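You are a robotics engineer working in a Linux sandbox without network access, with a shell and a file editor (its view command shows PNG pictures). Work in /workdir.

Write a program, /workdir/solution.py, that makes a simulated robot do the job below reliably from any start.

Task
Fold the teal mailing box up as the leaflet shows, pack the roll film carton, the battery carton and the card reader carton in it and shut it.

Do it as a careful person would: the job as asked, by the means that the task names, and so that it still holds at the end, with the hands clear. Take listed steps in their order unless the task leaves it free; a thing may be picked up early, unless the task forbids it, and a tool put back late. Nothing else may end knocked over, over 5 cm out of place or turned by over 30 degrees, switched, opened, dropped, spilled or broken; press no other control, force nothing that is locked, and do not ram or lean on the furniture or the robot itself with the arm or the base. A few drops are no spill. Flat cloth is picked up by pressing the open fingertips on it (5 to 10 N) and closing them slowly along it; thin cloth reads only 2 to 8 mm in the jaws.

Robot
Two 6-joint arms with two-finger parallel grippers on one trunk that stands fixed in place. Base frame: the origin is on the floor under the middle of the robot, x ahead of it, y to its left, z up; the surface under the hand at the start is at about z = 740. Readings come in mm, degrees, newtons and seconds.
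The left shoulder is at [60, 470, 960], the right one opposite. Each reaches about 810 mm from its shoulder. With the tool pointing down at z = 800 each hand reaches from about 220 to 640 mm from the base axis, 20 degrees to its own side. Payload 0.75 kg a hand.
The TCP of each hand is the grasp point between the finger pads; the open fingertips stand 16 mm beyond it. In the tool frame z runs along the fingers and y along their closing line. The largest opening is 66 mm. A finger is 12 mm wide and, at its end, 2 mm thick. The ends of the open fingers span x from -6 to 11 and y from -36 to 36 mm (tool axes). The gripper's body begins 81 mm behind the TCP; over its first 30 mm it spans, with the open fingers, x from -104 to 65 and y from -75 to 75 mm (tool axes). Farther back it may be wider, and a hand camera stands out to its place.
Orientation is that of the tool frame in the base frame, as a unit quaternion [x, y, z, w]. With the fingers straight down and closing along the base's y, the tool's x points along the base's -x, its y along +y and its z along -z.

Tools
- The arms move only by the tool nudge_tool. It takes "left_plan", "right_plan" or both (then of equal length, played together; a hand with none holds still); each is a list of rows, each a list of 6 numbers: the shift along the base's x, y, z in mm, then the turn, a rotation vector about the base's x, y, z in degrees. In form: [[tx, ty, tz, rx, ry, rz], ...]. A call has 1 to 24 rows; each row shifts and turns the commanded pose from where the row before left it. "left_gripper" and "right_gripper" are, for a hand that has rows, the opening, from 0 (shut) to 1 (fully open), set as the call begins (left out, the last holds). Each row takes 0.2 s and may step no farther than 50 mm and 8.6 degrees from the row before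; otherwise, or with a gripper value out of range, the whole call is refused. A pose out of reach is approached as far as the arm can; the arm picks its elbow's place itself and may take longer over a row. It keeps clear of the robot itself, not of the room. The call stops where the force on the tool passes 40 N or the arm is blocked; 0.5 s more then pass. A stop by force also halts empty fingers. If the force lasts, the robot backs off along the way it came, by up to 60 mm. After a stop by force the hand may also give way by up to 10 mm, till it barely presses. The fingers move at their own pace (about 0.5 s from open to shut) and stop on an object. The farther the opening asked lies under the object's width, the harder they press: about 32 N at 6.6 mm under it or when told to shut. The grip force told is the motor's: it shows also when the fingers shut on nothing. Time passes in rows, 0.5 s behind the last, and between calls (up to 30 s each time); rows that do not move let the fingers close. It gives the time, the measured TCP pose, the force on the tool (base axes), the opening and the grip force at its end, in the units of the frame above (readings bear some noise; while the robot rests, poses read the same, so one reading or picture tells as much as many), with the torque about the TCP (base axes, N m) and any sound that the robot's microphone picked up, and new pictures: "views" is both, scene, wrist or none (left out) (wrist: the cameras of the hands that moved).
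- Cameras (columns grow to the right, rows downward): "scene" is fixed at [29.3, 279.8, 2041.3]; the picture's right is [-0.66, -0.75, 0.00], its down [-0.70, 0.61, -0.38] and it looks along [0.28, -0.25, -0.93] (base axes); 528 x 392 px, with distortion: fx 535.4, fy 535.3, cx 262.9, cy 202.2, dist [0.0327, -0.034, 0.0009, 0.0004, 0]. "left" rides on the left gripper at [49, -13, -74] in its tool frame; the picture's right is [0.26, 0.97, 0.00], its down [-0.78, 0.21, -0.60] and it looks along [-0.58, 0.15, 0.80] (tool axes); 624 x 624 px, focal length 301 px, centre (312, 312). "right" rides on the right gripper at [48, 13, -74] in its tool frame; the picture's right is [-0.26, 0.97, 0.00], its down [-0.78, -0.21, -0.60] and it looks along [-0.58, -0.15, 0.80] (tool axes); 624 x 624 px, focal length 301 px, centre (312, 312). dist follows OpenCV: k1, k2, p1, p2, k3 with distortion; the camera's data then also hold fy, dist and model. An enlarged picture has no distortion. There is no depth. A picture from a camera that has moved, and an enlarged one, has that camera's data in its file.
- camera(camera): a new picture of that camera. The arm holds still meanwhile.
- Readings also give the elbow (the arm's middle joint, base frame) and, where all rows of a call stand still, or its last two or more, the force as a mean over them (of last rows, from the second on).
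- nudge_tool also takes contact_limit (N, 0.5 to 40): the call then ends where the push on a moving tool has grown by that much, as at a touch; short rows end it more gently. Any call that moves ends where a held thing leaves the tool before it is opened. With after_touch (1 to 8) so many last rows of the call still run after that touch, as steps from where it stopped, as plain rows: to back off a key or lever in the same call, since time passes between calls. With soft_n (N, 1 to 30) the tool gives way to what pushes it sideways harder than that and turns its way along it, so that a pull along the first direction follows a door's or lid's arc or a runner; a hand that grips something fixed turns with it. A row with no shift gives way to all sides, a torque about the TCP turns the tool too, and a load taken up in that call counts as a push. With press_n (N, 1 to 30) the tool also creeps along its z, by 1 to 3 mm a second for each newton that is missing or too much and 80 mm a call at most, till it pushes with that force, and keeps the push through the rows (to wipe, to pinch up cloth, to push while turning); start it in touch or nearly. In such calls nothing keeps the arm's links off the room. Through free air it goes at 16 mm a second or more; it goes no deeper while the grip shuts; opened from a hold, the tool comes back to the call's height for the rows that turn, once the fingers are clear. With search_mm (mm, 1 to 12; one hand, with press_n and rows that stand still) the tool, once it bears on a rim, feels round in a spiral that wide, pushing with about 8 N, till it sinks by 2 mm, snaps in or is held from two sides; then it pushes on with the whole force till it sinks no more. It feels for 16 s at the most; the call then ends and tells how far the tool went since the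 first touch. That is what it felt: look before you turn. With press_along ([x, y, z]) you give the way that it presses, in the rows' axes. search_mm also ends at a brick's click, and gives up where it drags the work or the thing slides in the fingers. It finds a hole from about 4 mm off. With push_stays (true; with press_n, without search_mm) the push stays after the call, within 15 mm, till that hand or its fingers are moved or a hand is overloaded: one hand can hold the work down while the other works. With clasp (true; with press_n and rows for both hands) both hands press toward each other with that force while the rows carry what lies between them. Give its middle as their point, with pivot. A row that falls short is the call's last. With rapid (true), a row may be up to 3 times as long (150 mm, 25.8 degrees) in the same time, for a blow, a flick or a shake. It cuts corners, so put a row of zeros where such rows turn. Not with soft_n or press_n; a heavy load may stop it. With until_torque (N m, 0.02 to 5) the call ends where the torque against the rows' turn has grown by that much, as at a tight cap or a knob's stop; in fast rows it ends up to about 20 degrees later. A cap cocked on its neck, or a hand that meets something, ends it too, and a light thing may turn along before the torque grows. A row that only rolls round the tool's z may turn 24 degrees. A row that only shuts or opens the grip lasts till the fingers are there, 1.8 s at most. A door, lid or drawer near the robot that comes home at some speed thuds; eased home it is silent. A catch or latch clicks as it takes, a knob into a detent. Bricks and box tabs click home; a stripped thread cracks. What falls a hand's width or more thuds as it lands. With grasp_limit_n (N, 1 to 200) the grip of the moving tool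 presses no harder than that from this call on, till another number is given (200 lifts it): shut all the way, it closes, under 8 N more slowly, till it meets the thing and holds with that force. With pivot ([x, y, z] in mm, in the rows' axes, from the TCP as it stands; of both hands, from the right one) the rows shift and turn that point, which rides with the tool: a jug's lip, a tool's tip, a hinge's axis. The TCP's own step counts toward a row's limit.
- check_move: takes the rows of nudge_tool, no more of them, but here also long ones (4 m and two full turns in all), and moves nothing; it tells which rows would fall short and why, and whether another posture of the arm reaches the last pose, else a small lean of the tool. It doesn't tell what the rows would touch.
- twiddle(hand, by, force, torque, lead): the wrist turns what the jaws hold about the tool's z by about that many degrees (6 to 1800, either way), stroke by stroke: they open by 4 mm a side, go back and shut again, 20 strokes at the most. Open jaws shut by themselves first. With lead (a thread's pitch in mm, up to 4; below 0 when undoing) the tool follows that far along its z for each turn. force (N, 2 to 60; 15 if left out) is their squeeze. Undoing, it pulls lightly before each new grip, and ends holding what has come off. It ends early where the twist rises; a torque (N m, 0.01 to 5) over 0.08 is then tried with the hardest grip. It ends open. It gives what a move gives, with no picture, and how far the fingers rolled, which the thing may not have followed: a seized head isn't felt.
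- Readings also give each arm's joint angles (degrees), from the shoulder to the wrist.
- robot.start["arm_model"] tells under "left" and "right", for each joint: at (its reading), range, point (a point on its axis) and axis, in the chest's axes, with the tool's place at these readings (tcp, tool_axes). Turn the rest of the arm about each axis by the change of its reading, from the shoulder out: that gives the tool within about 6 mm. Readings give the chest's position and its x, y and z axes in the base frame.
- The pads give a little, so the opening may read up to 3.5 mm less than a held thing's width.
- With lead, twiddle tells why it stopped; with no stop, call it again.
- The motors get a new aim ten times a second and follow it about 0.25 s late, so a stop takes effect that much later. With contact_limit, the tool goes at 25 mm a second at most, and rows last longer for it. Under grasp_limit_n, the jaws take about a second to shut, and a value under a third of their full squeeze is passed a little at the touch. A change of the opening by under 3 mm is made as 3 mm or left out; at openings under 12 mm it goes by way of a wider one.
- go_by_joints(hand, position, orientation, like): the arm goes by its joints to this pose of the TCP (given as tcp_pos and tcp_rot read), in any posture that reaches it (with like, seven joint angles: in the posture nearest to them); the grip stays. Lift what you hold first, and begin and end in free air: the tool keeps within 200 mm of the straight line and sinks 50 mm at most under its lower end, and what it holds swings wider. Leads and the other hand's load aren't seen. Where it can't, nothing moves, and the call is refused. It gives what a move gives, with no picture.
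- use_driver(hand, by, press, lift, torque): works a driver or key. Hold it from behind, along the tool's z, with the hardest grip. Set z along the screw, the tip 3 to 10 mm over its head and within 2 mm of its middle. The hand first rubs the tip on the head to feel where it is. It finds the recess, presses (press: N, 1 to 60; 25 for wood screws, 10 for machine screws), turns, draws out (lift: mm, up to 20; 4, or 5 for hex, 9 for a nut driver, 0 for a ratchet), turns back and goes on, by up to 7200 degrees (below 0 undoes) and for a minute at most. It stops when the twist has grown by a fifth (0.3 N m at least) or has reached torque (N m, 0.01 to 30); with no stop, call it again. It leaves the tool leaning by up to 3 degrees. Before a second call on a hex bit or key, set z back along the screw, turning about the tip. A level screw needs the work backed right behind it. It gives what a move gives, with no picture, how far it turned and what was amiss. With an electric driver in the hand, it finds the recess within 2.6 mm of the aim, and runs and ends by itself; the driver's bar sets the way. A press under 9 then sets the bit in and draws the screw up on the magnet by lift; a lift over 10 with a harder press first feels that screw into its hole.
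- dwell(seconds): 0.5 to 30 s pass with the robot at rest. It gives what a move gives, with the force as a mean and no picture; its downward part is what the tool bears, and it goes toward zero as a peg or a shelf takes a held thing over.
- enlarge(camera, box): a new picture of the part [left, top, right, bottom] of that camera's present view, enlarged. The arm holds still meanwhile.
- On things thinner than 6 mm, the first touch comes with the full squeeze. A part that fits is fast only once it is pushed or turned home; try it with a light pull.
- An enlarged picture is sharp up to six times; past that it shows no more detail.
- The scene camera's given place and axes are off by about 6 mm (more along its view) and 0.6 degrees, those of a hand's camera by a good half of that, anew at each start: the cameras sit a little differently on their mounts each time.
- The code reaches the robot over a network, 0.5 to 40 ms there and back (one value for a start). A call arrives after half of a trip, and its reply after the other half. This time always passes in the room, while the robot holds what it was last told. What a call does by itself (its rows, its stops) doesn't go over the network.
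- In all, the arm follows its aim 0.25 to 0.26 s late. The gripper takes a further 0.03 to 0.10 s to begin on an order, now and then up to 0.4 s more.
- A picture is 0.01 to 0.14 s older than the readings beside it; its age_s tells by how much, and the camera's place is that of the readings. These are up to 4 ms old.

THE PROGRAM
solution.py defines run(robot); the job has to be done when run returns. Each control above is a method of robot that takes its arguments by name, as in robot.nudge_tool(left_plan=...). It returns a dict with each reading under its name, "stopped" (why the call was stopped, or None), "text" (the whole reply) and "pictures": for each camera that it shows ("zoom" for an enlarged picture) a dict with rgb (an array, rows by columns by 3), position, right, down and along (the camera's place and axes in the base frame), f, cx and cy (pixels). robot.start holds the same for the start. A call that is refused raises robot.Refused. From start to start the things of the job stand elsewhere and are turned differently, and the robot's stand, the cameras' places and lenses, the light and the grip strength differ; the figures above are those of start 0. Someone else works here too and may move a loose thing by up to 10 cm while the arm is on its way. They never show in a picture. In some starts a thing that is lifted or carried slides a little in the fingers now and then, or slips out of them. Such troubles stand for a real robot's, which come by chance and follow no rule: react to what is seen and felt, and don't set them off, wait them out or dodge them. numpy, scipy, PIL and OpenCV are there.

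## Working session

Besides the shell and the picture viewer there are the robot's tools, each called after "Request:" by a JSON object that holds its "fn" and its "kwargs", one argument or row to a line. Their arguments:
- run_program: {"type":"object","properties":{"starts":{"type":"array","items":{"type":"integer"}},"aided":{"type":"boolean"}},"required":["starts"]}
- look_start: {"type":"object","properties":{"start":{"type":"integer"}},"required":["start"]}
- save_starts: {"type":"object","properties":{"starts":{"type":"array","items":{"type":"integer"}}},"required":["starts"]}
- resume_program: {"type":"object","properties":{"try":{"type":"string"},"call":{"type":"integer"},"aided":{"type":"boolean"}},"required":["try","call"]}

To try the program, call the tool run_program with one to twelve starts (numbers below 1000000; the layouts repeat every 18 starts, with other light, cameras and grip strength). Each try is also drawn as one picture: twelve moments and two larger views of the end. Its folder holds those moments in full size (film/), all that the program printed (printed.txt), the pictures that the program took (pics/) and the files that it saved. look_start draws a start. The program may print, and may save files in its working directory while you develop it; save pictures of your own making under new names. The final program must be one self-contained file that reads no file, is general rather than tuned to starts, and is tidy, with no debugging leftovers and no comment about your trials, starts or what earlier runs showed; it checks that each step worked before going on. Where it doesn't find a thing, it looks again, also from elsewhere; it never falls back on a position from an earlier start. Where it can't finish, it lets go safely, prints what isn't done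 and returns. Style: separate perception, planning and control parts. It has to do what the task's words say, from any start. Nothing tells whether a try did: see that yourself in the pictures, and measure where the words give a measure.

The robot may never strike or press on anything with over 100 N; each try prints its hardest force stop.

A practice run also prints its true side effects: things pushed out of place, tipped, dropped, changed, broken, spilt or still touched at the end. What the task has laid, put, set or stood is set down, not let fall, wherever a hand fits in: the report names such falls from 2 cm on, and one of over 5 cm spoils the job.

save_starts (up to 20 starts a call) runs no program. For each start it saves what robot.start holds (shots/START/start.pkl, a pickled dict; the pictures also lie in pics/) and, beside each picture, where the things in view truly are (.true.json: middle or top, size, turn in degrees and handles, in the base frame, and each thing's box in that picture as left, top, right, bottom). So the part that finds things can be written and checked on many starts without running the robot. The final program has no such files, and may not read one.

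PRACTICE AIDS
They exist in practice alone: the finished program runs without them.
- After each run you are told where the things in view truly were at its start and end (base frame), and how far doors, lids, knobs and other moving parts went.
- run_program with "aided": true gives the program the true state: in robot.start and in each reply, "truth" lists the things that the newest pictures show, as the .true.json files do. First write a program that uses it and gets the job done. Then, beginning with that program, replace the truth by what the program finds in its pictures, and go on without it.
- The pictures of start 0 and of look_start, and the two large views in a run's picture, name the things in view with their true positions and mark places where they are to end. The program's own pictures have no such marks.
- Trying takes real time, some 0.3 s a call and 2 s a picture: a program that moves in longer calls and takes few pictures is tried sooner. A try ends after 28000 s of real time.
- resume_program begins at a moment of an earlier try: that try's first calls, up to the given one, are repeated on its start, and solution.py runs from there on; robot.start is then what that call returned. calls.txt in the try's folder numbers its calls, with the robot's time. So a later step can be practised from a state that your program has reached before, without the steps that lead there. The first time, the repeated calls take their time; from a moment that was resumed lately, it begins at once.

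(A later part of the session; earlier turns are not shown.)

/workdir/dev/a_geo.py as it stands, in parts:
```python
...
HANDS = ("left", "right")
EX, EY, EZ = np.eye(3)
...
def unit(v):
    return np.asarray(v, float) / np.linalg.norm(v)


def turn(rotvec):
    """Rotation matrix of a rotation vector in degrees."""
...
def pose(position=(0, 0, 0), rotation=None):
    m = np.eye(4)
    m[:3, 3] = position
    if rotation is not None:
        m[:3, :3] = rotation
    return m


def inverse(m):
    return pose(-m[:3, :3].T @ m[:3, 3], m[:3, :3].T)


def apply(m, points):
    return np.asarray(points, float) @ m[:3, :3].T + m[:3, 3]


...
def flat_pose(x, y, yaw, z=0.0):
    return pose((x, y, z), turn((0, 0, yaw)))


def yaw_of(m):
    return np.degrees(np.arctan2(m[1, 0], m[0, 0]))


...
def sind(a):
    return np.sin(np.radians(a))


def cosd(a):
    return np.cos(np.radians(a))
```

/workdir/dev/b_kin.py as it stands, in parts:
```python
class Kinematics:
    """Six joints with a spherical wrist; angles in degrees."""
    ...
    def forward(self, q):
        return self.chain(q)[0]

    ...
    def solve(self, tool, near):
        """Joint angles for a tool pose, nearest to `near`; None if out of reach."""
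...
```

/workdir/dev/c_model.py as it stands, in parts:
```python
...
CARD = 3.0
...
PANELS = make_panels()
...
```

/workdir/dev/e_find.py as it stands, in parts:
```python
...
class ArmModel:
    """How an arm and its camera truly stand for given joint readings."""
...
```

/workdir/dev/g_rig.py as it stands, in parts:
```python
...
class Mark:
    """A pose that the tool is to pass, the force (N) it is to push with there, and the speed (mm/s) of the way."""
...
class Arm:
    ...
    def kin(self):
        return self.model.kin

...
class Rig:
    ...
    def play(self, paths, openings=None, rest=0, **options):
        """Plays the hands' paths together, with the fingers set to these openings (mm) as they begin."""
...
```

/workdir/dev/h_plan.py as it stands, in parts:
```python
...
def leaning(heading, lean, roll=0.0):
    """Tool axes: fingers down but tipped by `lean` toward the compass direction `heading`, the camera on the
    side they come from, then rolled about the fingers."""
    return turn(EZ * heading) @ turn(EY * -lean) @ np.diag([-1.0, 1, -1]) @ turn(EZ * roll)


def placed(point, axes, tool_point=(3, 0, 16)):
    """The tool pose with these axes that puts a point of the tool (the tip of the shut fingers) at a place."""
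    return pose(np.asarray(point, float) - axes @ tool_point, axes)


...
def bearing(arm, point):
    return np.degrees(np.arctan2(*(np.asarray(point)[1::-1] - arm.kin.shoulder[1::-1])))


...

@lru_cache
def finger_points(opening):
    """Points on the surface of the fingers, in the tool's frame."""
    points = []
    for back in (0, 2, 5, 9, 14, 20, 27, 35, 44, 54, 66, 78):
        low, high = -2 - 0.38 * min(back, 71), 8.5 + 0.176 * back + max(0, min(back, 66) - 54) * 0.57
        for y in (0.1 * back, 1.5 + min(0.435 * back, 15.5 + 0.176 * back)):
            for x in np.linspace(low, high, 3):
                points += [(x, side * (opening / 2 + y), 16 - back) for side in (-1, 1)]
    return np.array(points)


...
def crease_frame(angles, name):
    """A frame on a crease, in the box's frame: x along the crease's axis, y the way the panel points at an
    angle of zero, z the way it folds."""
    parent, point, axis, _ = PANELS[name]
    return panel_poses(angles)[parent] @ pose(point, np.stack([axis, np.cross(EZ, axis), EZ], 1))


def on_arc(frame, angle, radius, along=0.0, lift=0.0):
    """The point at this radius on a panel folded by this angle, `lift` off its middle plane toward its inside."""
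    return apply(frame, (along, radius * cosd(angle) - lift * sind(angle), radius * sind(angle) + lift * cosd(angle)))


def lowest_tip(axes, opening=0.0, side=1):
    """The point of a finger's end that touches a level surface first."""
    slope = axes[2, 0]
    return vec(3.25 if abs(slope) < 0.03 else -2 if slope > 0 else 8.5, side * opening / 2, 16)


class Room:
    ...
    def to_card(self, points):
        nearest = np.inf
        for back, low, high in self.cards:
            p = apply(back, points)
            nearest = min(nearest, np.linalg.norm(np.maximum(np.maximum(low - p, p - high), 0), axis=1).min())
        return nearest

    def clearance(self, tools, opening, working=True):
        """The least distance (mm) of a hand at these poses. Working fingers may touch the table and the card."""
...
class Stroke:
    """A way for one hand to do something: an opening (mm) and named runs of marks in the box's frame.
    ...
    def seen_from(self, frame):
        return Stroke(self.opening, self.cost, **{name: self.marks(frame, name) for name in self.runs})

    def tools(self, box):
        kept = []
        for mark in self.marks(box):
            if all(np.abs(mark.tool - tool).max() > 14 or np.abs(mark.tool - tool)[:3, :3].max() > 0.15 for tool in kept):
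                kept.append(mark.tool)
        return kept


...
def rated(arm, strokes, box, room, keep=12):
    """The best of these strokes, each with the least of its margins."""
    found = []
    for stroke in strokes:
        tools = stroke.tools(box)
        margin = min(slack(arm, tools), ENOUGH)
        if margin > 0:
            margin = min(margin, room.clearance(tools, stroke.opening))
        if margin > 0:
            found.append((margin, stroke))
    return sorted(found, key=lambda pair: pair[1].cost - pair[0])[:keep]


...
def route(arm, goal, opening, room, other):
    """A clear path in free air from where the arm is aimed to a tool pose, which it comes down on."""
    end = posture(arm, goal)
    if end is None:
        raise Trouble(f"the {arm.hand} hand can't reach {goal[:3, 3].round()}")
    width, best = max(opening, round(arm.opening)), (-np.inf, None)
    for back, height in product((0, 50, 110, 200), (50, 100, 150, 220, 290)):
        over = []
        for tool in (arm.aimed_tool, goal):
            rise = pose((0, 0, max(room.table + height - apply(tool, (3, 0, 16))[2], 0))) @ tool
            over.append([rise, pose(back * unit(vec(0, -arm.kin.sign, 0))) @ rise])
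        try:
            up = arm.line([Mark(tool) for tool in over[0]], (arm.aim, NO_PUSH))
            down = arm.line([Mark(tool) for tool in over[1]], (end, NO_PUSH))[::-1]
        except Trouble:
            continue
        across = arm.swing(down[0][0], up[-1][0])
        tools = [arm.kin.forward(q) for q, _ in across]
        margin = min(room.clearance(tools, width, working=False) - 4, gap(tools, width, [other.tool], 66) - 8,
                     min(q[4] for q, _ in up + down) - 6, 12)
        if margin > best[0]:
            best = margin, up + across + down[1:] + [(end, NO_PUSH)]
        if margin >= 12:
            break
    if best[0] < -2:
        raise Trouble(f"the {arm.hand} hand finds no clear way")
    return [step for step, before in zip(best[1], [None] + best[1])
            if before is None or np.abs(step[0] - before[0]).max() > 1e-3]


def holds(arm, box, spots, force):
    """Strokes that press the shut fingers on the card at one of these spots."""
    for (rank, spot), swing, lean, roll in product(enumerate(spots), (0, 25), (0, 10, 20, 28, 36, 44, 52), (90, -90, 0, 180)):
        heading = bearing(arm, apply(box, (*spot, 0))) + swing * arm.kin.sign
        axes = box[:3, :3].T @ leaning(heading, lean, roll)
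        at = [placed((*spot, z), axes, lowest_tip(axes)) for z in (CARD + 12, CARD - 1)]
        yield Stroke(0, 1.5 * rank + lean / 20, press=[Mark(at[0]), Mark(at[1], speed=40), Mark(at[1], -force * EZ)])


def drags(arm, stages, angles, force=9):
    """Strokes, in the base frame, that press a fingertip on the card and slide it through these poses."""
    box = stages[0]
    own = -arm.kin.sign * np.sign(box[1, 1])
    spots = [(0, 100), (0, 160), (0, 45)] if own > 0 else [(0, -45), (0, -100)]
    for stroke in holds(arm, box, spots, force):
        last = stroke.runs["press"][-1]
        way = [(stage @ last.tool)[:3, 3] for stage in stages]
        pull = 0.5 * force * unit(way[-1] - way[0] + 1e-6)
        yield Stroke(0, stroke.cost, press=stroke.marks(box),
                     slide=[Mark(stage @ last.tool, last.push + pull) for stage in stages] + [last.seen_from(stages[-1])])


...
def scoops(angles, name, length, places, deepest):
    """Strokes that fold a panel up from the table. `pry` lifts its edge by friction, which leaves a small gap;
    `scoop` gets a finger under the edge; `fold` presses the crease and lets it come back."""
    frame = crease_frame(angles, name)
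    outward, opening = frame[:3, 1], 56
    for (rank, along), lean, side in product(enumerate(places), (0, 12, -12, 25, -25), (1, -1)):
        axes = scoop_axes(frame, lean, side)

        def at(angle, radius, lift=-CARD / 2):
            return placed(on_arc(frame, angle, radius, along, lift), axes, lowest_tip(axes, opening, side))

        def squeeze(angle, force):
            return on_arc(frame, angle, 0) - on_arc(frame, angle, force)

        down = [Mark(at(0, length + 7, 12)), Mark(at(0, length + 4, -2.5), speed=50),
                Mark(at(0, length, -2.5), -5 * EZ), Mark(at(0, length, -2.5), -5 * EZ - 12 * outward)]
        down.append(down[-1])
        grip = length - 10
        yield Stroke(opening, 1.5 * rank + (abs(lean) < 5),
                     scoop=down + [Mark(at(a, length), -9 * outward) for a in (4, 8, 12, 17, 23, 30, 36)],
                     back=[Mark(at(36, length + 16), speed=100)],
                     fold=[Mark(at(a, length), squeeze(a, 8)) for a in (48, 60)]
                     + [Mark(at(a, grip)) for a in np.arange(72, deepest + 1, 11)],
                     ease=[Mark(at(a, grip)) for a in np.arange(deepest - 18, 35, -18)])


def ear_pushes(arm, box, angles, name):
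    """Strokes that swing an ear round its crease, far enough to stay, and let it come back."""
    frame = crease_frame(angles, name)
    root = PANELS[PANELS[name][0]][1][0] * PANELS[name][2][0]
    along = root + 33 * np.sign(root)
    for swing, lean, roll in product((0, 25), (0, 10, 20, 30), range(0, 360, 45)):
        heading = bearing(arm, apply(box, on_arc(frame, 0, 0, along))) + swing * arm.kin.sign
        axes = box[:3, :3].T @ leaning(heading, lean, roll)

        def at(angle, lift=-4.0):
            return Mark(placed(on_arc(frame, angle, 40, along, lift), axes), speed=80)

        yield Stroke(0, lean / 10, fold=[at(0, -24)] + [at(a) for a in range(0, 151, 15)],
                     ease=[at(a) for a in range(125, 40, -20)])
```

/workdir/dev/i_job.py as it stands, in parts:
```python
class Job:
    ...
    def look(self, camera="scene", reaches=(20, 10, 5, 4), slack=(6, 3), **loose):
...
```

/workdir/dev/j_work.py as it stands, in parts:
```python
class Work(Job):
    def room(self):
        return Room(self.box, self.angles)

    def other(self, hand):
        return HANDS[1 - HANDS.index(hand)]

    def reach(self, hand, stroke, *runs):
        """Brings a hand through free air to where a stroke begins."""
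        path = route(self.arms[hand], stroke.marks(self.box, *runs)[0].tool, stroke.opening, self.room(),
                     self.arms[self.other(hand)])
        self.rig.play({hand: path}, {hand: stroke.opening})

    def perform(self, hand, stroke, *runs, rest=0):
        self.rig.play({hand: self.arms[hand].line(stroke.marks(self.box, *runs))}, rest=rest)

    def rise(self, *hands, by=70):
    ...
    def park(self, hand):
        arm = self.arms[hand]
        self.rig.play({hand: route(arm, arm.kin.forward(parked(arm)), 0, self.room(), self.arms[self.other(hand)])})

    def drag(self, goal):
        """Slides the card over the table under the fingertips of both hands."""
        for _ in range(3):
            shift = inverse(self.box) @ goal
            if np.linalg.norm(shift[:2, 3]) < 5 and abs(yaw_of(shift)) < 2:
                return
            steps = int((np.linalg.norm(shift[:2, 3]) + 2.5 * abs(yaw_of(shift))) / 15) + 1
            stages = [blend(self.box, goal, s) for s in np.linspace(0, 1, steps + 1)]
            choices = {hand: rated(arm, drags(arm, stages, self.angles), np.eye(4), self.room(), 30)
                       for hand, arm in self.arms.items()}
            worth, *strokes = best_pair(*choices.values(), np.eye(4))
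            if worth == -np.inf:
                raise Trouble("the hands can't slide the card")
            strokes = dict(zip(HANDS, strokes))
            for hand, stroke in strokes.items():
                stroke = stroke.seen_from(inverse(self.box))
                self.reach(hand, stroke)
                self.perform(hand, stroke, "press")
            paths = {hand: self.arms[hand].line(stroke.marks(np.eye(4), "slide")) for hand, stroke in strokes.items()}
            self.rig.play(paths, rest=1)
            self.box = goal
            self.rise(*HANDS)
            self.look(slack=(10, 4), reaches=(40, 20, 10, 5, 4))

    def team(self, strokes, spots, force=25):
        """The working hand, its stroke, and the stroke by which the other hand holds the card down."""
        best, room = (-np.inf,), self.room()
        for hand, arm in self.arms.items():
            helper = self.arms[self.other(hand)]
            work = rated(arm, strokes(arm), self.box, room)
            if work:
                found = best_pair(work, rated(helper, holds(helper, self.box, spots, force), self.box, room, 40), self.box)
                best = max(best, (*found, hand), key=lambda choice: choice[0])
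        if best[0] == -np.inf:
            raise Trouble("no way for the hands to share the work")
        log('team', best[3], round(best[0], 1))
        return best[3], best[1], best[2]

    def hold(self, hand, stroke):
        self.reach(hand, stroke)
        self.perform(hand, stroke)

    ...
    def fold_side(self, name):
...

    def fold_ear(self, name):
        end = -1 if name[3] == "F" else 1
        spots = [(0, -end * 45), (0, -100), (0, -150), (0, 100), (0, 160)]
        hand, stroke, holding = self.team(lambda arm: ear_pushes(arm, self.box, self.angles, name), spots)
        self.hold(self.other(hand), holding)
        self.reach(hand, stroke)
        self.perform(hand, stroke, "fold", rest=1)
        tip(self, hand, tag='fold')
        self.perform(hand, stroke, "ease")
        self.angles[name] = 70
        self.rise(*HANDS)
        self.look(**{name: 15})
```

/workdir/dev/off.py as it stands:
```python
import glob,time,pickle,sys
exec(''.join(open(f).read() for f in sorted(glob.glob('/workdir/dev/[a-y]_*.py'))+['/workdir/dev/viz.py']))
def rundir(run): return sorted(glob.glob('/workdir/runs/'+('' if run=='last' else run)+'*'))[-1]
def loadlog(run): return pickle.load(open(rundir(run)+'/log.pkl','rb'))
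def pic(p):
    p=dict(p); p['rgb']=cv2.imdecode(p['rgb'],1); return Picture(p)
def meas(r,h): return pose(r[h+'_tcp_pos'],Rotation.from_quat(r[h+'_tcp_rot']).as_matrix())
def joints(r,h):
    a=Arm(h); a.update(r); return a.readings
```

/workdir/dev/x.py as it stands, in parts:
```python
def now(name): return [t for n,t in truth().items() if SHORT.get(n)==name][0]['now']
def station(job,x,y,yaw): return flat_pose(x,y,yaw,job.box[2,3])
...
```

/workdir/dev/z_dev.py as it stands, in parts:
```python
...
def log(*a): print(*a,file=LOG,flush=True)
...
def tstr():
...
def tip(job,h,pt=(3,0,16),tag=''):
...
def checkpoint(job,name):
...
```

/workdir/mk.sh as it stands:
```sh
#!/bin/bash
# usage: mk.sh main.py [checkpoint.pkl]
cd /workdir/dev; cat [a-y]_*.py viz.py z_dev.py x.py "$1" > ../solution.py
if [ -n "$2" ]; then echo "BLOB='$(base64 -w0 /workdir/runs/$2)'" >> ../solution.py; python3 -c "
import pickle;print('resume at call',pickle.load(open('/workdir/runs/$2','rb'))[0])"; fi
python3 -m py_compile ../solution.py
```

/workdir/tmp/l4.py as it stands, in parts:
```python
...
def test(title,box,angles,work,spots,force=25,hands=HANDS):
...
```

```bash
cd /workdir; python3 - <<'E'
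s=open('/workdir/dev/h_plan.py').read()
s=s.replace('''        down = [Mark(at(0, length + 7, 12)), Mark(at(0, length + 4, -2.5), speed=50),
                Mark(at(0, length, -2.5), -5 * EZ), Mark(at(0, length, -2.5), -5 * EZ - 12 * outward)]
        down.append(down[-1])
''','''        down = [Mark(at(0, length + 7, 12)), Mark(at(0, length + 5, -2.5), speed=50),
                Mark(at(0, length + 5, -2.5), -12 * EZ), Mark(at(0, length + 5, -2.5), -12 * EZ),
                Mark(at(0, length, -2.5), -14 * EZ - 8 * outward), Mark(at(0, length, -2.5), -14 * EZ - 18 * outward),
                Mark(at(0, length, -2.5), -14 * EZ - 18 * outward), Mark(at(0, length, -2.5), -3 * EZ - 13 * outward)]
''')
s=s.replace("[Mark(at(a, length), -9 * outward) for a in (4, 8, 12, 17, 23, 30, 36)]","[Mark(at(a, length), 2 * EZ - 12 * outward) for a in (5, 11, 17, 23, 30, 36)]")
open('/workdir/dev/h_plan.py','w').write(s)
s=open('/workdir/dev/j_work.py').read()
s=s.replace("force=25","force=30")
open('/workdir/dev/j_work.py','w').write(s)
E
cat > dev/m1.py <<'E'
def main(job):
    job.fold_side('sideL'); checkpoint(job,'d')
    job.drag(station(job,365,170,0)); checkpoint(job,'e')
    for e in ('earFL','earFR','earBL','earBR'):
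        job.fold_ear(e); checkpoint(job,e)
E
./mk.sh m1.py 013_start5/ck_c.pkl
```

```text
resume at call 60
```

Request:
{"fn": "resume_program", "kwargs": {
  "try": "013_start5",
  "call": 60,
  "aided": true
}}

```text
start 5: the program ran to its end; ended at 253 s after 45 calls; force stops 1, the hardest at 40 N; side effects: order box front is still touched; order box left back ear is still touched; picture: runs/016_start5/film.png
truly, at the start (base frame, mm): teal mailing box middle [352.0, 77.0, 741.0], turned -2.0 degrees; roll film carton middle [536.0, -252.0, 762.0], turned 82.0 degrees; teal mailing box inside top [352.0, 79.0, 743.0], turned -2.0 degrees; battery carton middle [453.0, -230.0, 759.0], turned 73.0 degrees; card reader carton middle [369.0, -217.0, 758.0], turned 81.0 degrees; teal mailing box front wall middle [348.0, -21.0, 741.0], turned to -0.0 degrees (shut 90.0, open 0.0); teal mailing box wall top middle [347.0, -51.0, 741.0], turned to -0.0 degrees (shut 90.0, open 0.0); teal mailing box left side middle [239.0, 82.0, 741.0], turned to -0.0 degrees (shut 90.0, open 0.0); teal mailing box right side middle [465.0, 73.0, 741.0], turned to -0.0 degrees (shut 90.0, open 0.0); teal mailing box back wall middle [356.0, 176.0, 741.0], turned to -0.0 degrees (shut 90.0, open 0.0); teal mailing box inner wall middle [345.0, -80.0, 741.0], turned to -0.0 degrees (shut 90.0, open 0.0); teal mailing box left front ear middle [235.0, -15.0, 741.0], turned to -0.0 degrees (shut 90.0, open 0.0); teal mailing box right front ear middle [461.0, -25.0, 741.0], turned to -0.0 degrees (shut 90.0, open 0.0); teal mailing box left back ear middle [243.0, 180.0, 741.0], turned to 0.0 degrees (shut 90.0, open 0.0); teal mailing box right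 back ear middle [469.0, 170.0, 741.0], turned to 0.0 degrees (shut 90.0, open 0.0); mail order leaflet middle [633.0, 101.0, 873.0], turned -103.0 degrees
truly, at the end (base frame, mm): teal mailing box middle [366.0, 162.0, 741.0], turned 0.0 degrees; roll film carton middle [536.0, -252.0, 762.0], turned 82.0 degrees; teal mailing box inside top [366.0, 164.0, 743.0], turned 0.0 degrees; battery carton middle [453.0, -230.0, 759.0], turned 73.0 degrees; card reader carton middle [369.0, -217.0, 758.0], turned 81.0 degrees; teal mailing box front wall middle [366.0, 64.0, 741.0], turned to -0.0 degrees (shut 90.0, open 0.0); teal mailing box wall top middle [366.0, 34.0, 742.0], turned to 0.7 degrees (shut 90.0, open 0.0); teal mailing box left back ear middle [260.0, 260.0, 760.0], turned to -2.8 degrees (shut 90.0, open 0.0); teal mailing box inner wall middle [366.0, 5.0, 742.0], turned to 0.6 degrees (shut 90.0, open 0.0); teal mailing box left front ear middle [281.0, 85.0, 780.0], turned to 72.4 degrees (shut 90.0, open 0.0); teal mailing box right front ear middle [462.0, 65.0, 766.0], turned to 0.5 degrees (shut 90.0, open 0.0); teal mailing box left lid wing middle [264.0, 357.0, 742.0], turned to 0.1 degrees (shut 90.0, open 0.0); teal mailing box left side middle [261.0, 162.0, 761.0], turned to 46.8 degrees (shut 90.0, open 0.0); teal mailing box back wall middle [366.0, 260.0, 741.0], turned to 0.0 degrees (shut 90.0, open 0.0); teal mailing box right side middle [462.0, 162.0, 766.0], turned to 69.0 degrees (shut 90.0, open 0.0); teal mailing box lid middle [366.0, 353.0, 741.0], turned to -0.0 degrees (shut 90.0, open 0.0)
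truly, parts that move: teal mailing box front wall turns from 90 (shut) to 0 (open) degrees: -0 at the start, -0.2 to 1.1 on the way, -0 at the end; teal mailing box wall top turns from 90 (shut) to 0 (open) degrees: -0 at the start, -0.6 to 0.7 on the way, 0.7 at the end; teal mailing box left side turns from 90 (shut) to 0 (open) degrees: -0 at the start, -0 to 136.1 on the way, 46.8 at the end; teal mailing box right side turns from 90 (shut) to 0 (open) degrees: -0 at the start, -0 to 69 on the way, 69 at the end; teal mailing box back wall turns from 90 (shut) to 0 (open) degrees: -0 at the start, -1.2 to 0.2 on the way, 0 at the end; teal mailing box inner wall turns from 90 (shut) to 0 (open) degrees: -0 at the start, -0 to 0.8 on the way, 0.6 at the end; teal mailing box left front ear turns from 90 (shut) to 0 (open) degrees: -0 at the start, -2.6 to 142.7 on the way, 72.4 at the end; teal mailing box right front ear turns from 90 (shut) to 0 (open) degrees: -0 at the start, -1 to 0.5 on the way, 0.5 at the end
TROUBLE a move was cut short: stopped in row 16 (left hand): the force on the tool passed its limit at 40 N (the readings are from after the stop); the commanded pose is now the measured one
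```

```bash
cd /workdir; cut -c1-220 runs/016_start5/log.txt
```

```text
team right 5.2
#65 scoop right tip [-81.5 -23.7  48.9] err [21.9 -3.3  9.9] F [-0.  -0.2 -6.2] o 55.8 TRUE [388.0, 150.0, 741.0]9.0/0 sideL=2 sideR=68
#67 scoop right tip [-94.5 -21.3  42.9] err [ 8.9 -0.9  3.9] F [-8.6 -4.2 -3.6] o 57.2 TRUE [389.0, 151.0, 741.0]9.0/0 sideL=44 sideR=68
#68 fold right tip [-26.3 -15.6  41.2] err [-3.2  4.8  8.7] F [-15.1 -15.5   6.3] o 56.2 TRUE [389.0, 151.0, 741.0]9.0/0 sideL=136 earFL=-3 earBL=-3 sideR=68
#71 fit scene share 0.91 n 270 box [392.1 155.3 739.5] 9.8 sideL=69 sideR=68 TRUE [389.0, 151.0, 741.0]9.0/0 sideL=69 sideR=68
CHECKPOINT d 71
#79 fit scene share 0.90 n 324 box [367.2 168.8 739.5] 2.1 sideL=69 sideR=68 TRUE [364.0, 164.0, 742.0]2.0/0 sideR=68 sideL=68
#86 fit scene share 0.93 n 322 box [366.9 169.5 739.5] 1.6 sideL=69 sideR=68 TRUE [364.0, 165.0, 742.0]1.0/0 sideR=68 sideL=68
CHECKPOINT e 86
team right 10.1
#91 fold right tip [-74.9 -37.1  41.7] err [ 1.8 -1.4  1. ] F [ -5.3 -14.1   3.3] o 0.0 TRUE [364.0, 165.0, 741.0]1.0/0 earFL=143 sideL=57 sideR=68
#94 fit scene share 0.72 n 251 box [367.  169.3 739.5] 1.6 sideL=68 earFL=69 sideR=68 TRUE [364.0, 165.0, 741.0]1.0/0 earFL=73 sideR=68 sideL=57
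CHECKPOINT earFL 94
team left -2.7
#99 fold left tip [ 78.7 -35.9  41.7] err [ 1.6 -0.3  0.8] F [-6.4  3.1  3.3] o 0.0 TRUE [364.0, 165.0, 742.0]1.0/0 sideR=69 earFL=72 sideL=57
#102 fit scene share 0.68 n 200 box [367.  169.  739.5] 1.6 sideL=68 earFL=69 sideR=68 earFR=70 TRUE [364.0, 165.0, 742.0]1.0/0 earFL=72 sideR=69 sideL=57
CHECKPOINT earFR 102
team left 13.1
#105 !! stops so far: 1, the hardest at 40 N
#105 !! stopped in row 16 (left hand): the force on the tool passed its limit at 40 N (the readings are from after the stop); the commanded pose is now the measured one
TROUBLE a move was cut short: stopped in row 16 (left hand): the force on the tool passed its limit at 40 N (the readings are from after the stop); the commanded pose is now the measured one
real s 166
```

```bash
cd /workdir; ls runs/016_start5/film runs/016_start5/fits; python3 tile.py last 3 520 'fits/094*.jpg' 'fits/102*.jpg' 'fits/086*.jpg' 'film/*09*' 'film/*10*' 'film/*11*'; tail -22 runs/016_start5/calls.txt | cut -c1-150
```

```text
runs/016_start5/film:
00_147s.png
01_156s.png
02_164s.png
03_173s.png
04_182s.png
05_193s.png
06_193s.png
07_208s.png
08_219s.png
09_232s.png
10_247s.png
11_253s.png

runs/016_start5/fits:
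071_scene.jpg
071_scene.pkl
079_scene.jpg
079_scene.pkl
086_scene.jpg
086_scene.pkl
094_scene.jpg
094_scene.pkl
102_scene.jpg
102_scene.pkl
/workdir/runs/016_start5 6
84 200.4 s nudge_tool
85 201.7 s nudge_tool
86 201.8 s enlarge
87 208.4 s nudge_tool
88 210.0 s nudge_tool
89 211.7 s nudge_tool
90 214.3 s nudge_tool
91 217.7 s nudge_tool
92 219.4 s nudge_tool
93 221.2 s nudge_tool
94 221.2 s enlarge
95 224.7 s nudge_tool
96 226.4 s nudge_tool
97 231.9 s nudge_tool
98 234.7 s nudge_tool
99 238.0 s nudge_tool
100 239.8 s nudge_tool
101 241.6 s nudge_tool
102 241.6 s enlarge
103 247.4 s nudge_tool
104 249.2 s nudge_tool
105 253.2 s nudge_tool
```

View /workdir/tmp/t.png

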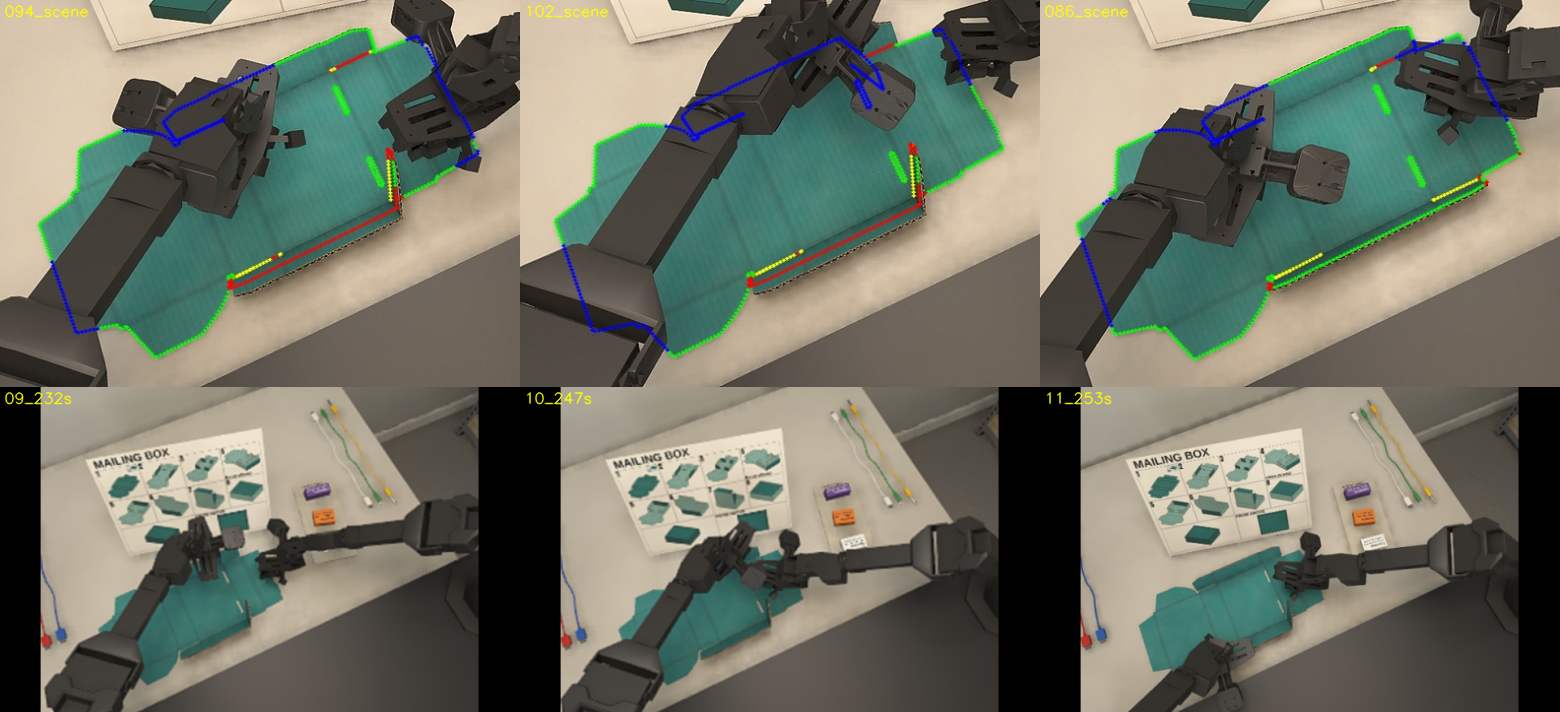

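```bash
cd /workdir; cat > tmp/r1.py <<'E'
exec(open('dev/off.py').read())
L=loadlog('016'); n,st,_=pickle.load(open(rundir('016')+'/ck_earFL.pkl','rb'))
box=st['box']
for i,(name,kw,r,s) in enumerate(L):
    k=61+i
    if 94<k<106 and name=='nudge_tool':
        for h in HANDS:
            if h+'_plan' in kw:
                m=ArmModel(h,st['arms'][h]['errors']); T=inverse(box)@m.kin.forward(joints(r,h)+m.offset)
                print(k,h,len(kw[h+'_plan']),apply(T,(3,0,16)),T[:3,2],T[:3,0],r[h+'_force'],r['t'])
E
python3 tmp/r1.py
```

```text
95 right 7 [   2.5 -147.8   19.9] [ 0.1  0.6 -0.8] [-1.   0.2 -0. ] [-1.4, -0.8, 2.9] 224.7
96 right 6 [   1.6 -149.9    5.1] [ 0.1  0.6 -0.8] [-1.   0.2  0. ] [5.5, 6.6, 24.7] 226.4
97 left 24 [ 89.9 -71.7  96.9] [ 0.1 -0.4 -0.9] [ 0.3  0.9 -0.3] [-7.7, 6.3, 1.5] 231.9
98 left 11 [ 127.4 -109.6   35.2] [ 0.2 -0.5 -0.9] [0.9 0.4 0. ] [1.5, 0.1, 8.6] 234.7
99 left 14 [ 78.7 -35.9  41.7] [ 0.2 -0.5 -0.9] [ 0.9  0.4 -0. ] [-6.5, 2.9, 3.3] 238.0
100 left 6 [ 76.8 -99.   42.9] [ 0.2 -0.5 -0.9] [0.9 0.4 0. ] [-8.2, 5.2, 2.1] 239.8
101 left 6 [ 78.9 -99.7 112.4] [ 0.2 -0.5 -0.9] [ 0.9  0.4 -0. ] [0.1, 0.5, -6.5] 241.6
101 right 6 [   1.  -150.3   70.7] [ 0.1  0.6 -0.8] [-1.   0.2  0. ] [-0.3, -0.8, -6.3] 241.6
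103 right 23 [  1.1 -98.7  18.7] [ 0.2  0.4 -0.9] [-0.9  0.5 -0. ] [-2.2, -3.4, 3.8] 247.4
104 right 6 [   0.4 -101.3    4.3] [ 0.2  0.4 -0.9] [-0.9  0.5  0. ] [6.6, 9.1, 26.1] 249.2
105 left 16 [-121.   108.6   38.9] [-0.  0. -1.] [ 1.  -0.1 -0. ] [-0.8, -1.5, -7.6] 253.2
```

```bash
cd /workdir; cat >> tmp/r1.py <<'E'
m=ArmModel('left',st['arms']['left']['errors']); told=Kinematics('left')
q=L[96-61][3]['left'][0]; T=told.forward(q)
for k in (97,98,99):
    for row in L[k-61][1]['left_plan']:
        T=pose(T[:3,3]+row[:3],turn(row[3:])@T[:3,:3]); q=told.solve(T,q)
        B=inverse(box)@m.kin.forward(q+m.offset); print(k,apply(B,(3,0,16)),q)
E
python3 tmp/r1.py | tail -32
```

```text
97 [ 69.1 -46.3 102. ] [ 39.   28.5  90.7  13.8  46.3 -29.6]
97 [ 73.2 -51.2 102.2] [ 39.   29.1  89.9  14.6  45.7 -36.8]
97 [ 77.3 -56.  102.5] [ 39.   29.7  89.1  15.3  45.1 -44. ]
97 [ 81.5 -60.8 102.8] [ 39.   30.3  88.3  16.1  44.5 -51.2]
97 [ 85.6 -65.6 103.1] [ 38.9  30.8  87.4  16.8  44.  -58.4]
97 [ 89.8 -70.4 103.5] [ 38.9  31.4  86.6  17.6  43.4 -65.6]
97 [ 93.9 -75.1 104. ] [ 38.9  32.   85.8  18.3  42.8 -72.8]
98 [ 98.1 -79.8 104.5] [ 38.8  32.6  85.   19.   42.3 -80. ]
98 [102.3 -84.4 105. ] [ 38.8  33.2  84.2  19.8  41.7 -87.1]
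98 [106.4 -89.  105.6] [ 38.8  33.7  83.4  20.5  41.2 -94.3]
98 [110.5 -93.6 106.3] [  38.7   34.3   82.5   21.3   40.6 -101.5]
98 [114.6 -98.1 106.9] [  38.7   34.9   81.7   22.    40.  -108.7]
98 [ 118.7 -102.6  107.7] [  38.7   35.5   80.9   22.7   39.5 -115.9]
98 [ 122.7 -107.   108.4] [  38.7   36.1   80.1   23.5   38.9 -123.1]
98 [ 126.7 -111.3  109.2] [  38.6   36.6   79.3   24.2   38.3 -130.3]
98 [ 123.7 -108.6   78.8] [  38.6   39.1   80.9   26.    35.2 -132.6]
98 [ 123.8 -108.7   53.2] [  38.6   41.8   81.4   28.1   32.3 -135.1]
98 [ 124.  -108.7   27.6] [  38.6   44.8   81.4   30.5   29.7 -137.9]
99 [ 124.  -108.7   27.6] [  38.6   44.8   81.4   30.5   29.7 -137.9]
99 [ 118.  -115.3   54.7] [  39.6   41.    83.7   30.7   28.8 -137.3]
99 [ 108.5 -115.2   57.9] [  40.3   39.5   85.9   30.8   27.9 -136.9]
99 [  98.5 -114.7   61.2] [  41.1   37.9   88.2   31.    27.  -136.5]
99 [  89.  -111.6   64.2] [  41.6   36.2   90.9   31.5   26.1 -137.1]
99 [  80.6 -105.8   66.7] [  41.8   34.4   93.7   32.4   25.1 -138. ]
99 [ 75.8 -96.2  68.6] [  41.4   32.7   96.5   33.8   24.3 -139.6]
99 [ 71.  -86.7  69.6] [  40.9   31.1   99.2   35.5   23.6 -141.8]
99 [ 68.8 -76.3  69.8] [  40.1   29.9  101.4   37.4   23.1 -144.5]
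99 [ 69.1 -65.6  69.1] [  39.    29.1  103.2   39.4   22.9 -147.5]
99 [ 70.2 -55.4  67. ] [  37.7   28.7  104.3   41.3   23.4 -150.6]
99 [ 70.6 -42.7  46. ] [  36.3   30.9  104.7   42.9   23.7 -153.3]
99 [ 81.3 -38.1  46.5] [  34.9   31.4  103.8   43.9   24.1 -155.6]
99 [ 81.3 -38.1  46.5] [  34.9   31.4  103.8   43.9   24.1 -155.6]
```

```bash
cd /workdir; python3 - <<'E'
s=open('/workdir/dev/h_plan.py').read()
s=s[:s.index('def ear_pushes')]+'''def touching(axes, point, normal, depth):
    """The tool pose in which the shut fingers, `depth` mm behind their end, push on a point along a normal."""
    section = finger_section(0, depth)
    middle = section.mean(0)
    return placed(point - normal * ((section - middle) @ axes.T @ normal).max(), axes, middle)


def natural_axes(arm, box, point, leans, rolls=(90, -90, 0, 180)):
    """Tool axes, in the box's frame, that suit an arm at a point of the box, each with its lean."""
    for swing, lean, roll in product((0, 25), leans, rolls):
        yield box[:3, :3].T @ leaning(bearing(arm, apply(box, point)) + swing * arm.kin.sign, lean, roll), lean


def normal_at(frame, angle):
    return frame[:3, :3] @ (0, -sind(angle), cosd(angle))


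def ear_pushes(arm, box, angles, name, deepest=152):
    """Strokes that swing an ear round its crease by its upper edge, far enough to stay, and let it come back."""
    frame = crease_frame(angles, name)
    top = 138 * np.sign(PANELS[name][3][0, 0] * PANELS[name][2][0])
    for axes, lean in natural_axes(arm, box, on_arc(frame, 0, 0, top), (0, 10, 20, 30, 40), range(0, 360, 45)):
        def at(angle, lift=-CARD / 2):
            normal = unit(normal_at(frame, angle) * (1, 1, 0))
            return Mark(touching(axes, on_arc(frame, angle, 38, top) + lift * normal, normal, 25), speed=80)

        overhang = max(0.0, -axes[:, 2] @ normal_at(frame, 0) - 0.35)
        yield Stroke(0, lean / 10 + 30 * overhang, fold=[at(0, -14)] + [at(a) for a in np.linspace(0, deepest, 11)],
                     ease=[at(a) for a in range(deepest - 25, 35, -22)])


def side_pushes(arm, box, angles, name):
    """Strokes that push a side wall upright by its upper edge and let it come back."""
    frame = crease_frame(angles, name)
    inward = -frame[:3, 1]
    for axes, lean in natural_axes(arm, box, on_arc(frame, 90, 53), (0, 10, 20, 30, 40), range(0, 360, 45)):
        def at(angle, lift=-CARD / 2):
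            return Mark(touching(axes, on_arc(frame, angle, 53) + lift * inward, inward, 22), speed=80)

        overhang = max(0.0, -axes[:, 2] @ inward)
        yield Stroke(0, lean / 10 + 30 * overhang, fold=[at(angles[name], -14), at(angles[name]), at(80), at(102)],
                     ease=[at(60)])


'''
s=s.replace('''@lru_cache
def finger_points(opening):
    """Points on the surface of the fingers, in the tool's frame."""
    points = []
    for back in (0, 2, 5, 9, 14, 20, 27, 35, 44, 54, 66, 78):
        low, high = -2 - 0.38 * min(back, 71), 8.5 + 0.176 * back + max(0, min(back, 66) - 54) * 0.57
        for y in (0.1 * back, 1.5 + min(0.435 * back, 15.5 + 0.176 * back)):
            for x in np.linspace(low, high, 3):
                points += [(x, side * (opening / 2 + y), 16 - back) for side in (-1, 1)]
    return np.array(points)
''','''def finger_section(opening, back):
    """Points on the fingers' surface at this distance behind their end, in the tool's frame."""
    low, high = -2 - 0.38 * min(back, 71), 8.5 + 0.176 * back + max(0, min(back, 66) - 54) * 0.57
    faces = 0.1 * back, 1.5 + min(0.435 * back, 15.5 + 0.176 * back)
    return np.array([(x, side * (opening / 2 + y), 16 - back)
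                     for y in faces for x in np.linspace(low, high, 3) for side in (-1, 1)])


@lru_cache
def finger_points(opening):
    return np.concatenate([finger_section(opening, back) for back in (0, 4, 9, 14, 20, 27, 35, 44, 54, 66, 78)])
''')
s=s.replace('''            margin = min(margin, room.clearance(tools, stroke.opening))
''','''            descent = np.concatenate([apply(tools[0], finger_points(stroke.opening)) + z * EZ for z in range(0, 41, 8)])
            margin = min(margin, room.clearance(tools, stroke.opening), 3 * (room.to_card(descent) - 3))
''')
s=s.replace('''    for (rank, spot), swing, lean, roll in product(enumerate(spots), (0, 25), (0, 10, 20, 28, 36, 44, 52), (90, -90, 0, 180)):
        heading = bearing(arm, apply(box, (*spot, 0))) + swing * arm.kin.sign
        axes = box[:3, :3].T @ leaning(heading, lean, roll)
        at = [placed((*spot, z), axes, lowest_tip(axes)) for z in (CARD + 12, CARD - 1)]
        yield Stroke(0, 1.5 * rank + lean / 20, press=[Mark(at[0]), Mark(at[1], speed=40), Mark(at[1], -force * EZ)])
''','''    for rank, spot in enumerate(spots):
        for axes, lean in natural_axes(arm, box, (*spot, 0), (0, 10, 20, 28, 36, 44, 52)):
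            over, on = (placed((*spot, z), axes, lowest_tip(axes)) for z in (CARD + 12, CARD - 1))
            yield Stroke(0, 1.5 * rank + lean / 20, press=[Mark(over), Mark(on, speed=40), Mark(on, -force * EZ)])
''')
s=s.replace('''        tools = [arm.kin.forward(q) for q, _ in across]
''','''        tools = [arm.kin.forward(q) for q in np.linspace(up[-1][0], down[0][0], 2 * len(across) + 1)]
''')
open('/workdir/dev/h_plan.py','w').write(s)

s=open('/workdir/dev/j_work.py').read()
s=s.replace('''            self.rig.play(paths, rest=1)
            self.box = goal
''','''            self.rig.play(paths, rest=1)
            for _ in range(3):
                lags = {hand: (arm.aimed_tool - arm.tool)[:3, 3] * (1, 1, 0) for hand, arm in self.arms.items()}
                log('lags',lags)
                if max(map(np.linalg.norm, lags.values())) < 3:
                    break
                self.rig.play({hand: [(arm.aim, arm.push + 0.7 * lags[hand])] for hand, arm in self.arms.items()}, rest=1)
            self.box = goal
''')
s=s.replace("if np.linalg.norm(shift[:2, 3]) < 5 and abs(yaw_of(shift)) < 2:","if np.linalg.norm(shift[:2, 3]) < 6 and abs(yaw_of(shift)) < 3:")
s=s[:s.index("    def fold_ear")]+'''    def push_over(self, name, pushes, spots, rests_at):
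        hand, stroke, holding = self.team(lambda arm: pushes(arm, self.box, self.angles, name), spots, 20)
        self.hold(self.other(hand), holding)
        self.reach(hand, stroke)
        tip(self, hand, tag='start')
        self.perform(hand, stroke, "fold", rest=1)
        tip(self, hand, tag='fold')
        self.perform(hand, stroke, "ease")
        self.angles[name] = rests_at
        self.rise(*HANDS)
        log(tstr())

    def fold_ear(self, name):
        end = -1 if name[3] == "F" else 1
        self.push_over(name, ear_pushes, [(0, -end * 45), (0, -end * 100), (0, end * 100), (0, end * 150)], 72)

    def stand_side(self, name):
        self.push_over(name, side_pushes, [(0, 100), (0, -100), (0, 160), (0, -150)], 68)


'''
open('/workdir/dev/j_work.py','w').write(s)
s=open('/workdir/dev/h_plan.py').read()
s=s.replace("pull = 0.5 * force * unit","pull = 0.8 * force * unit").replace(" for stage in stages] + [last.seen_from(stages[-1])])"," for stage in stages])")
open('/workdir/dev/h_plan.py','w').write(s)
E
cat > tmp/l6.py <<'E'
exec(open('tmp/l4.py').read().split("if __name__")[0])
an=dict(sideR=66,sideL=66)
for x in (345,355,365):
  box=flat_pose(x,165,0,740)
  for e in ('earFL','earFR','earBL','earBR'):
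    end = -1 if e[3] == "F" else 1
    test(f'{x} {e}',box,an,lambda a:ear_pushes(a,box,an,e),[(0, -end * 45), (0, -end * 100), (0, end * 100), (0, end * 150)],hands=('right',) if end<0 else ('left',))
E
python3 tmp/l6.py | grep -v '^     *[a-z]* tip .* slack [0-9]*$'
```

```text
345 earFL right 6 40 worth -1.5 0.5s
    right tip [-134.  -98.   25.] z [-0.1  0.3 -0.9] x [1.  0.1 0. ] q [  71.   42.   83.   15.   37. -127.] slack 12 clear 3 gap 29
345 earFR right 10 40 worth -5.3 0.4s
    right tip [146. -95.  28.] z [ 0.4  0.5 -0.8] x [ 0.3 -0.8 -0.5] q [ 51.  58.  59.   7.  24. -55.] slack 8 clear 10 gap 23
345 earBL left 0 40 worth -inf 0.4s
345 earBR left 12 40 worth 1.9 0.4s
    left tip [142. 105.  24.] z [ 0.1 -0.1 -1. ] x [1.  0.2 0.1] q [  25.   33.  100.    2.   37. -143.] slack 24 clear 10 gap 27
355 earFL right 6 40 worth 6.7 0.5s
    right tip [-134.  -98.   25.] z [-0.   0.3 -0.9] x [1.  0.1 0. ] q [  70.   43.   82.   14.   38. -127.] slack 11 clear 11 gap 29
355 earFR right 3 40 worth -10.6 0.4s
    right tip [144. -91.  30.] z [ 0.4  0.5 -0.8] x [-0.3  0.9  0.5] q [ 50.  59.  56.   7.  25. 125.] slack 7 clear 2 gap 15
355 earBL left 11 40 worth 5.5 0.4s
    left tip [-133.  106.   24.] z [ 0.  0. -1.] x [ 1.  -0.1  0. ] q [  51.   11.  141.    0.   28. -135.] slack 18 clear 9 gap 34
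355 earBR left 9 40 worth -8.9 0.4s
    left tip [142.  94.  28.] z [ 0.3 -0.4 -0.9] x [-0.2 -0.9  0.4] q [ 18.  31. 110.  52.  23.  51.] slack 6 clear 3 gap 45
365 earFL right 8 40 worth 5.9 0.5s
    right tip [-133.  -98.   25.] z [-0.   0.3 -0.9] x [1.  0.1 0. ] q [  69.   43.   81.   14.   38. -126.] slack 10 clear 11 gap 29
365 earFR right 0 40 worth -inf 0.4s
365 earBL left 12 40 worth 11.4 0.3s
    left tip [-132.  106.   24.] z [ 0.  0. -1.] x [ 1.  -0.1  0. ] q [  50.   11.  140.    0.   29. -136.] slack 19 clear 20 gap 60
365 earBR left 0 40 worth -inf 0.4s
```

```bash
cd /workdir; cat > tmp/l6.py <<'E'
exec(open('tmp/l4.py').read().split("if __name__")[0])
an=dict(sideR=66,sideL=66)
for e,box in (('earFL',flat_pose(392,155,8,740)),('earBL',flat_pose(392,155,8,740)),('earFR',flat_pose(315,170,0,740)),('earBR',flat_pose(315,170,0,740))):
    end = -1 if e[3] == "F" else 1
    test(f'{e}',box,an,lambda a:ear_pushes(a,box,an,e),[(0, -end * 45), (0, -end * 100), (0, end * 100), (0, end * 150)])
an=dict(sideR=56,sideL=56,earFL=72,earFR=72,earBL=72,earBR=72)
for e,box in (('sideL',flat_pose(392,155,8,740)),('sideR',flat_pose(315,170,0,740))):
    test(f'{e}',box,an,lambda a:side_pushes(a,box,an,e),[(0, 100), (0, -100), (0, 160), (0, -150)])
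E
python3 tmp/l6.py | grep -v '^     *[a-z]* tip .* slack [0-9]*$'
cat > dev/m1.py <<'E'
def main(job):
    for e in ('earFL','earBL'):
        job.fold_ear(e)
    job.angles['sideL']=now('sideL'); job.stand_side('sideL'); checkpoint(job,'near')
    job.drag(station(job,315,172,0)); checkpoint(job,'e')
    for e in ('earFR','earBR'):
        job.fold_ear(e)
    job.angles['sideR']=now('sideR'); job.stand_side('sideR')
    job.park('left'); job.park('right'); job.look(); checkpoint(job,'ears')
E
./mk.sh m1.py 016_start5/ck_d.pkl
```

```text
earFL left 12 40 worth -0.1 1.1s
    left tip [-134. -109.   24.] z [ 0.1 -0.1 -1. ] x [ 0.9  0.5 -0. ] q [ 65.  36.  94.  -1.  40. -84.] slack 28 clear 19 gap 20
earFL right 12 40 worth 12.4 1.7s
    right tip [-133.  -92.   28.] z [-0.   0.5 -0.9] x [-0.   0.9  0.5] q [ 62.  39.  93.  35.  25. 121.] slack 15 clear 20 gap 34
earBL left 12 40 worth 11.0 0.3s
    left tip [-134.  106.   24.] z [ 0.  0. -1.] x [ 1.  -0.1  0. ] q [  52.   15.  133.    0.   32. -134.] slack 22 clear 25 gap 56
earBL right 0 40 worth -inf 0.6s
earFR left 12 40 worth -9.2 1.1s
    left tip [ 137. -112.   24.] z [ 0.1 -0.1 -1. ] x [-0.  -1.   0.1] q [ 46.  48.  70.  -0.  52. 136.] slack 19 clear 33 gap 15
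earFR right 12 40 worth 2.9 1.5s
    right tip [137. -92.  28.] z [ 0.1  0.6 -0.8] x [-0.1 -0.8 -0.6] q [ 48.  59.  57.  39.  36. -61.] slack 8 clear 15 gap 27
earBR left 12 40 worth 11.8 0.4s
    left tip [136. 109.  24.] z [ 0.  0. -1.] x [-0.2  1.   0. ] q [ 26.  33.  99.   0.  48. -51.] slack 34 clear 17 gap 35
earBR right 0 40 worth -inf 0.7s
sideL left 12 40 worth 12.7 0.3s
    left tip [-142.   -1.   23.] z [ 0.  0. -1.] x [ 1.  -0.1  0. ] q [  61.   26.  112.    0.   42. -127.] slack 32 clear 24 gap 31
sideL right 8 40 worth 3.2 0.7s
    right tip [-146.   12.   27.] z [-0.   0.5 -0.9] x [-0.7  0.6  0.4] q [69. 53. 64. 20. 37. 98.] slack 8 clear 6 gap 39
sideR left 12 40 worth 13.5 0.3s
    left tip [144.   0.  23.] z [ 0.  0. -1.] x [1.  0.1 0. ] q [  37.   42.   81.    0.   57. -139.] slack 25 clear 25 gap 36
sideR right 0 40 worth -inf 0.5s
resume at call 71
```

Request:
{"fn": "resume_program", "kwargs": {
  "try": "016_start5",
  "call": 71,
  "aided": true
}}

```text
start 5: the program ran to its end; ended at 213 s after 12 calls; force stops 1, the hardest at 40 N; side effects: order box front is still touched; order box left back ear is still touched; picture: runs/017_start5/film.png
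truly, at the start (base frame, mm): teal mailing box middle [352.0, 77.0, 741.0], turned -2.0 degrees; roll film carton middle [536.0, -252.0, 762.0], turned 82.0 degrees; teal mailing box inside top [352.0, 79.0, 743.0], turned -2.0 degrees; battery carton middle [453.0, -230.0, 759.0], turned 73.0 degrees; card reader carton middle [369.0, -217.0, 758.0], turned 81.0 degrees; teal mailing box front wall middle [348.0, -21.0, 741.0], turned to -0.0 degrees (shut 90.0, open 0.0); teal mailing box wall top middle [347.0, -51.0, 741.0], turned to -0.0 degrees (shut 90.0, open 0.0); teal mailing box left side middle [239.0, 82.0, 741.0], turned to -0.0 degrees (shut 90.0, open 0.0); teal mailing box right side middle [465.0, 73.0, 741.0], turned to -0.0 degrees (shut 90.0, open 0.0); teal mailing box back wall middle [356.0, 176.0, 741.0], turned to -0.0 degrees (shut 90.0, open 0.0); teal mailing box inner wall middle [345.0, -80.0, 741.0], turned to -0.0 degrees (shut 90.0, open 0.0); teal mailing box left front ear middle [235.0, -15.0, 741.0], turned to -0.0 degrees (shut 90.0, open 0.0); teal mailing box right front ear middle [461.0, -25.0, 741.0], turned to -0.0 degrees (shut 90.0, open 0.0); teal mailing box left back ear middle [243.0, 180.0, 741.0], turned to 0.0 degrees (shut 90.0, open 0.0); teal mailing box right back ear middle [469.0, 170.0, 741.0], turned to 0.0 degrees (shut 90.0, open 0.0); mail order leaflet middle [633.0, 101.0, 873.0], turned -103.0 degrees
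truly, at the end (base frame, mm): teal mailing box middle [403.0, 140.0, 741.0], turned 12.0 degrees; roll film carton middle [536.0, -252.0, 762.0], turned 82.0 degrees; teal mailing box inside top [403.0, 142.0, 743.0], turned 12.0 degrees; battery carton middle [453.0, -230.0, 759.0], turned 73.0 degrees; card reader carton middle [369.0, -217.0, 758.0], turned 81.0 degrees; teal mailing box front wall middle [424.0, 44.0, 741.0], turned to -0.0 degrees (shut 90.0, open 0.0); teal mailing box left back ear middle [323.0, 213.0, 767.0], turned to 48.0 degrees (shut 90.0, open 0.0); teal mailing box wall top middle [430.0, 15.0, 742.0], turned to 0.6 degrees (shut 90.0, open 0.0); teal mailing box inner wall middle [436.0, -14.0, 742.0], turned to 0.4 degrees (shut 90.0, open 0.0); teal mailing box left front ear middle [341.0, 27.0, 768.0], turned to 1.4 degrees (shut 90.0, open 0.0); teal mailing box back wall middle [383.0, 236.0, 741.0], turned to 0.0 degrees (shut 90.0, open 0.0); teal mailing box left side middle [320.0, 123.0, 768.0], turned to 92.6 degrees (shut 90.0, open 0.0); teal mailing box left lid wing middle [263.0, 309.0, 742.0], turned to 0.1 degrees (shut 90.0, open 0.0); teal mailing box right front ear middle [518.0, 65.0, 766.0], turned to -1.0 degrees (shut 90.0, open 0.0); teal mailing box lid middle [363.0, 327.0, 742.0], turned to 0.0 degrees (shut 90.0, open 0.0); teal mailing box right side middle [498.0, 160.0, 766.0], turned to 68.0 degrees (shut 90.0, open 0.0)
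truly, parts that move: teal mailing box front wall turns from 90 (shut) to 0 (open) degrees: -0 at the start, -0.1 to 0.3 on the way, -0 at the end; teal mailing box wall top turns from 90 (shut) to 0 (open) degrees: -0 at the start, -0 to 0.6 on the way, 0.6 at the end; teal mailing box left side turns from 90 (shut) to 0 (open) degrees: -0 at the start, -0 to 136.1 on the way, 92.6 at the end; teal mailing box right side turns from 90 (shut) to 0 (open) degrees: -0 at the start, -0 to 68 on the way, 68 at the end; teal mailing box back wall turns from 90 (shut) to 0 (open) degrees: -0 at the start, -0 to 0.3 on the way, 0 at the end; teal mailing box inner wall turns from 90 (shut) to 0 (open) degrees: -0 at the start, -0 to 0.6 on the way, 0.4 at the end; teal mailing box left front ear turns from 90 (shut) to 0 (open) degrees: -0 at the start, -2.6 to 3.7 on the way, 1.4 at the end; teal mailing box right front ear turns from 90 (shut) to 0 (open) degrees: -0 at the start, -1 to -0 on the way, -1 at the end
TROUBLE a move was cut short: stopped in row 12 (left hand): the force on the tool passed its limit at 40 N (the readings are from after the stop); the commanded pose is now the measured one
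```

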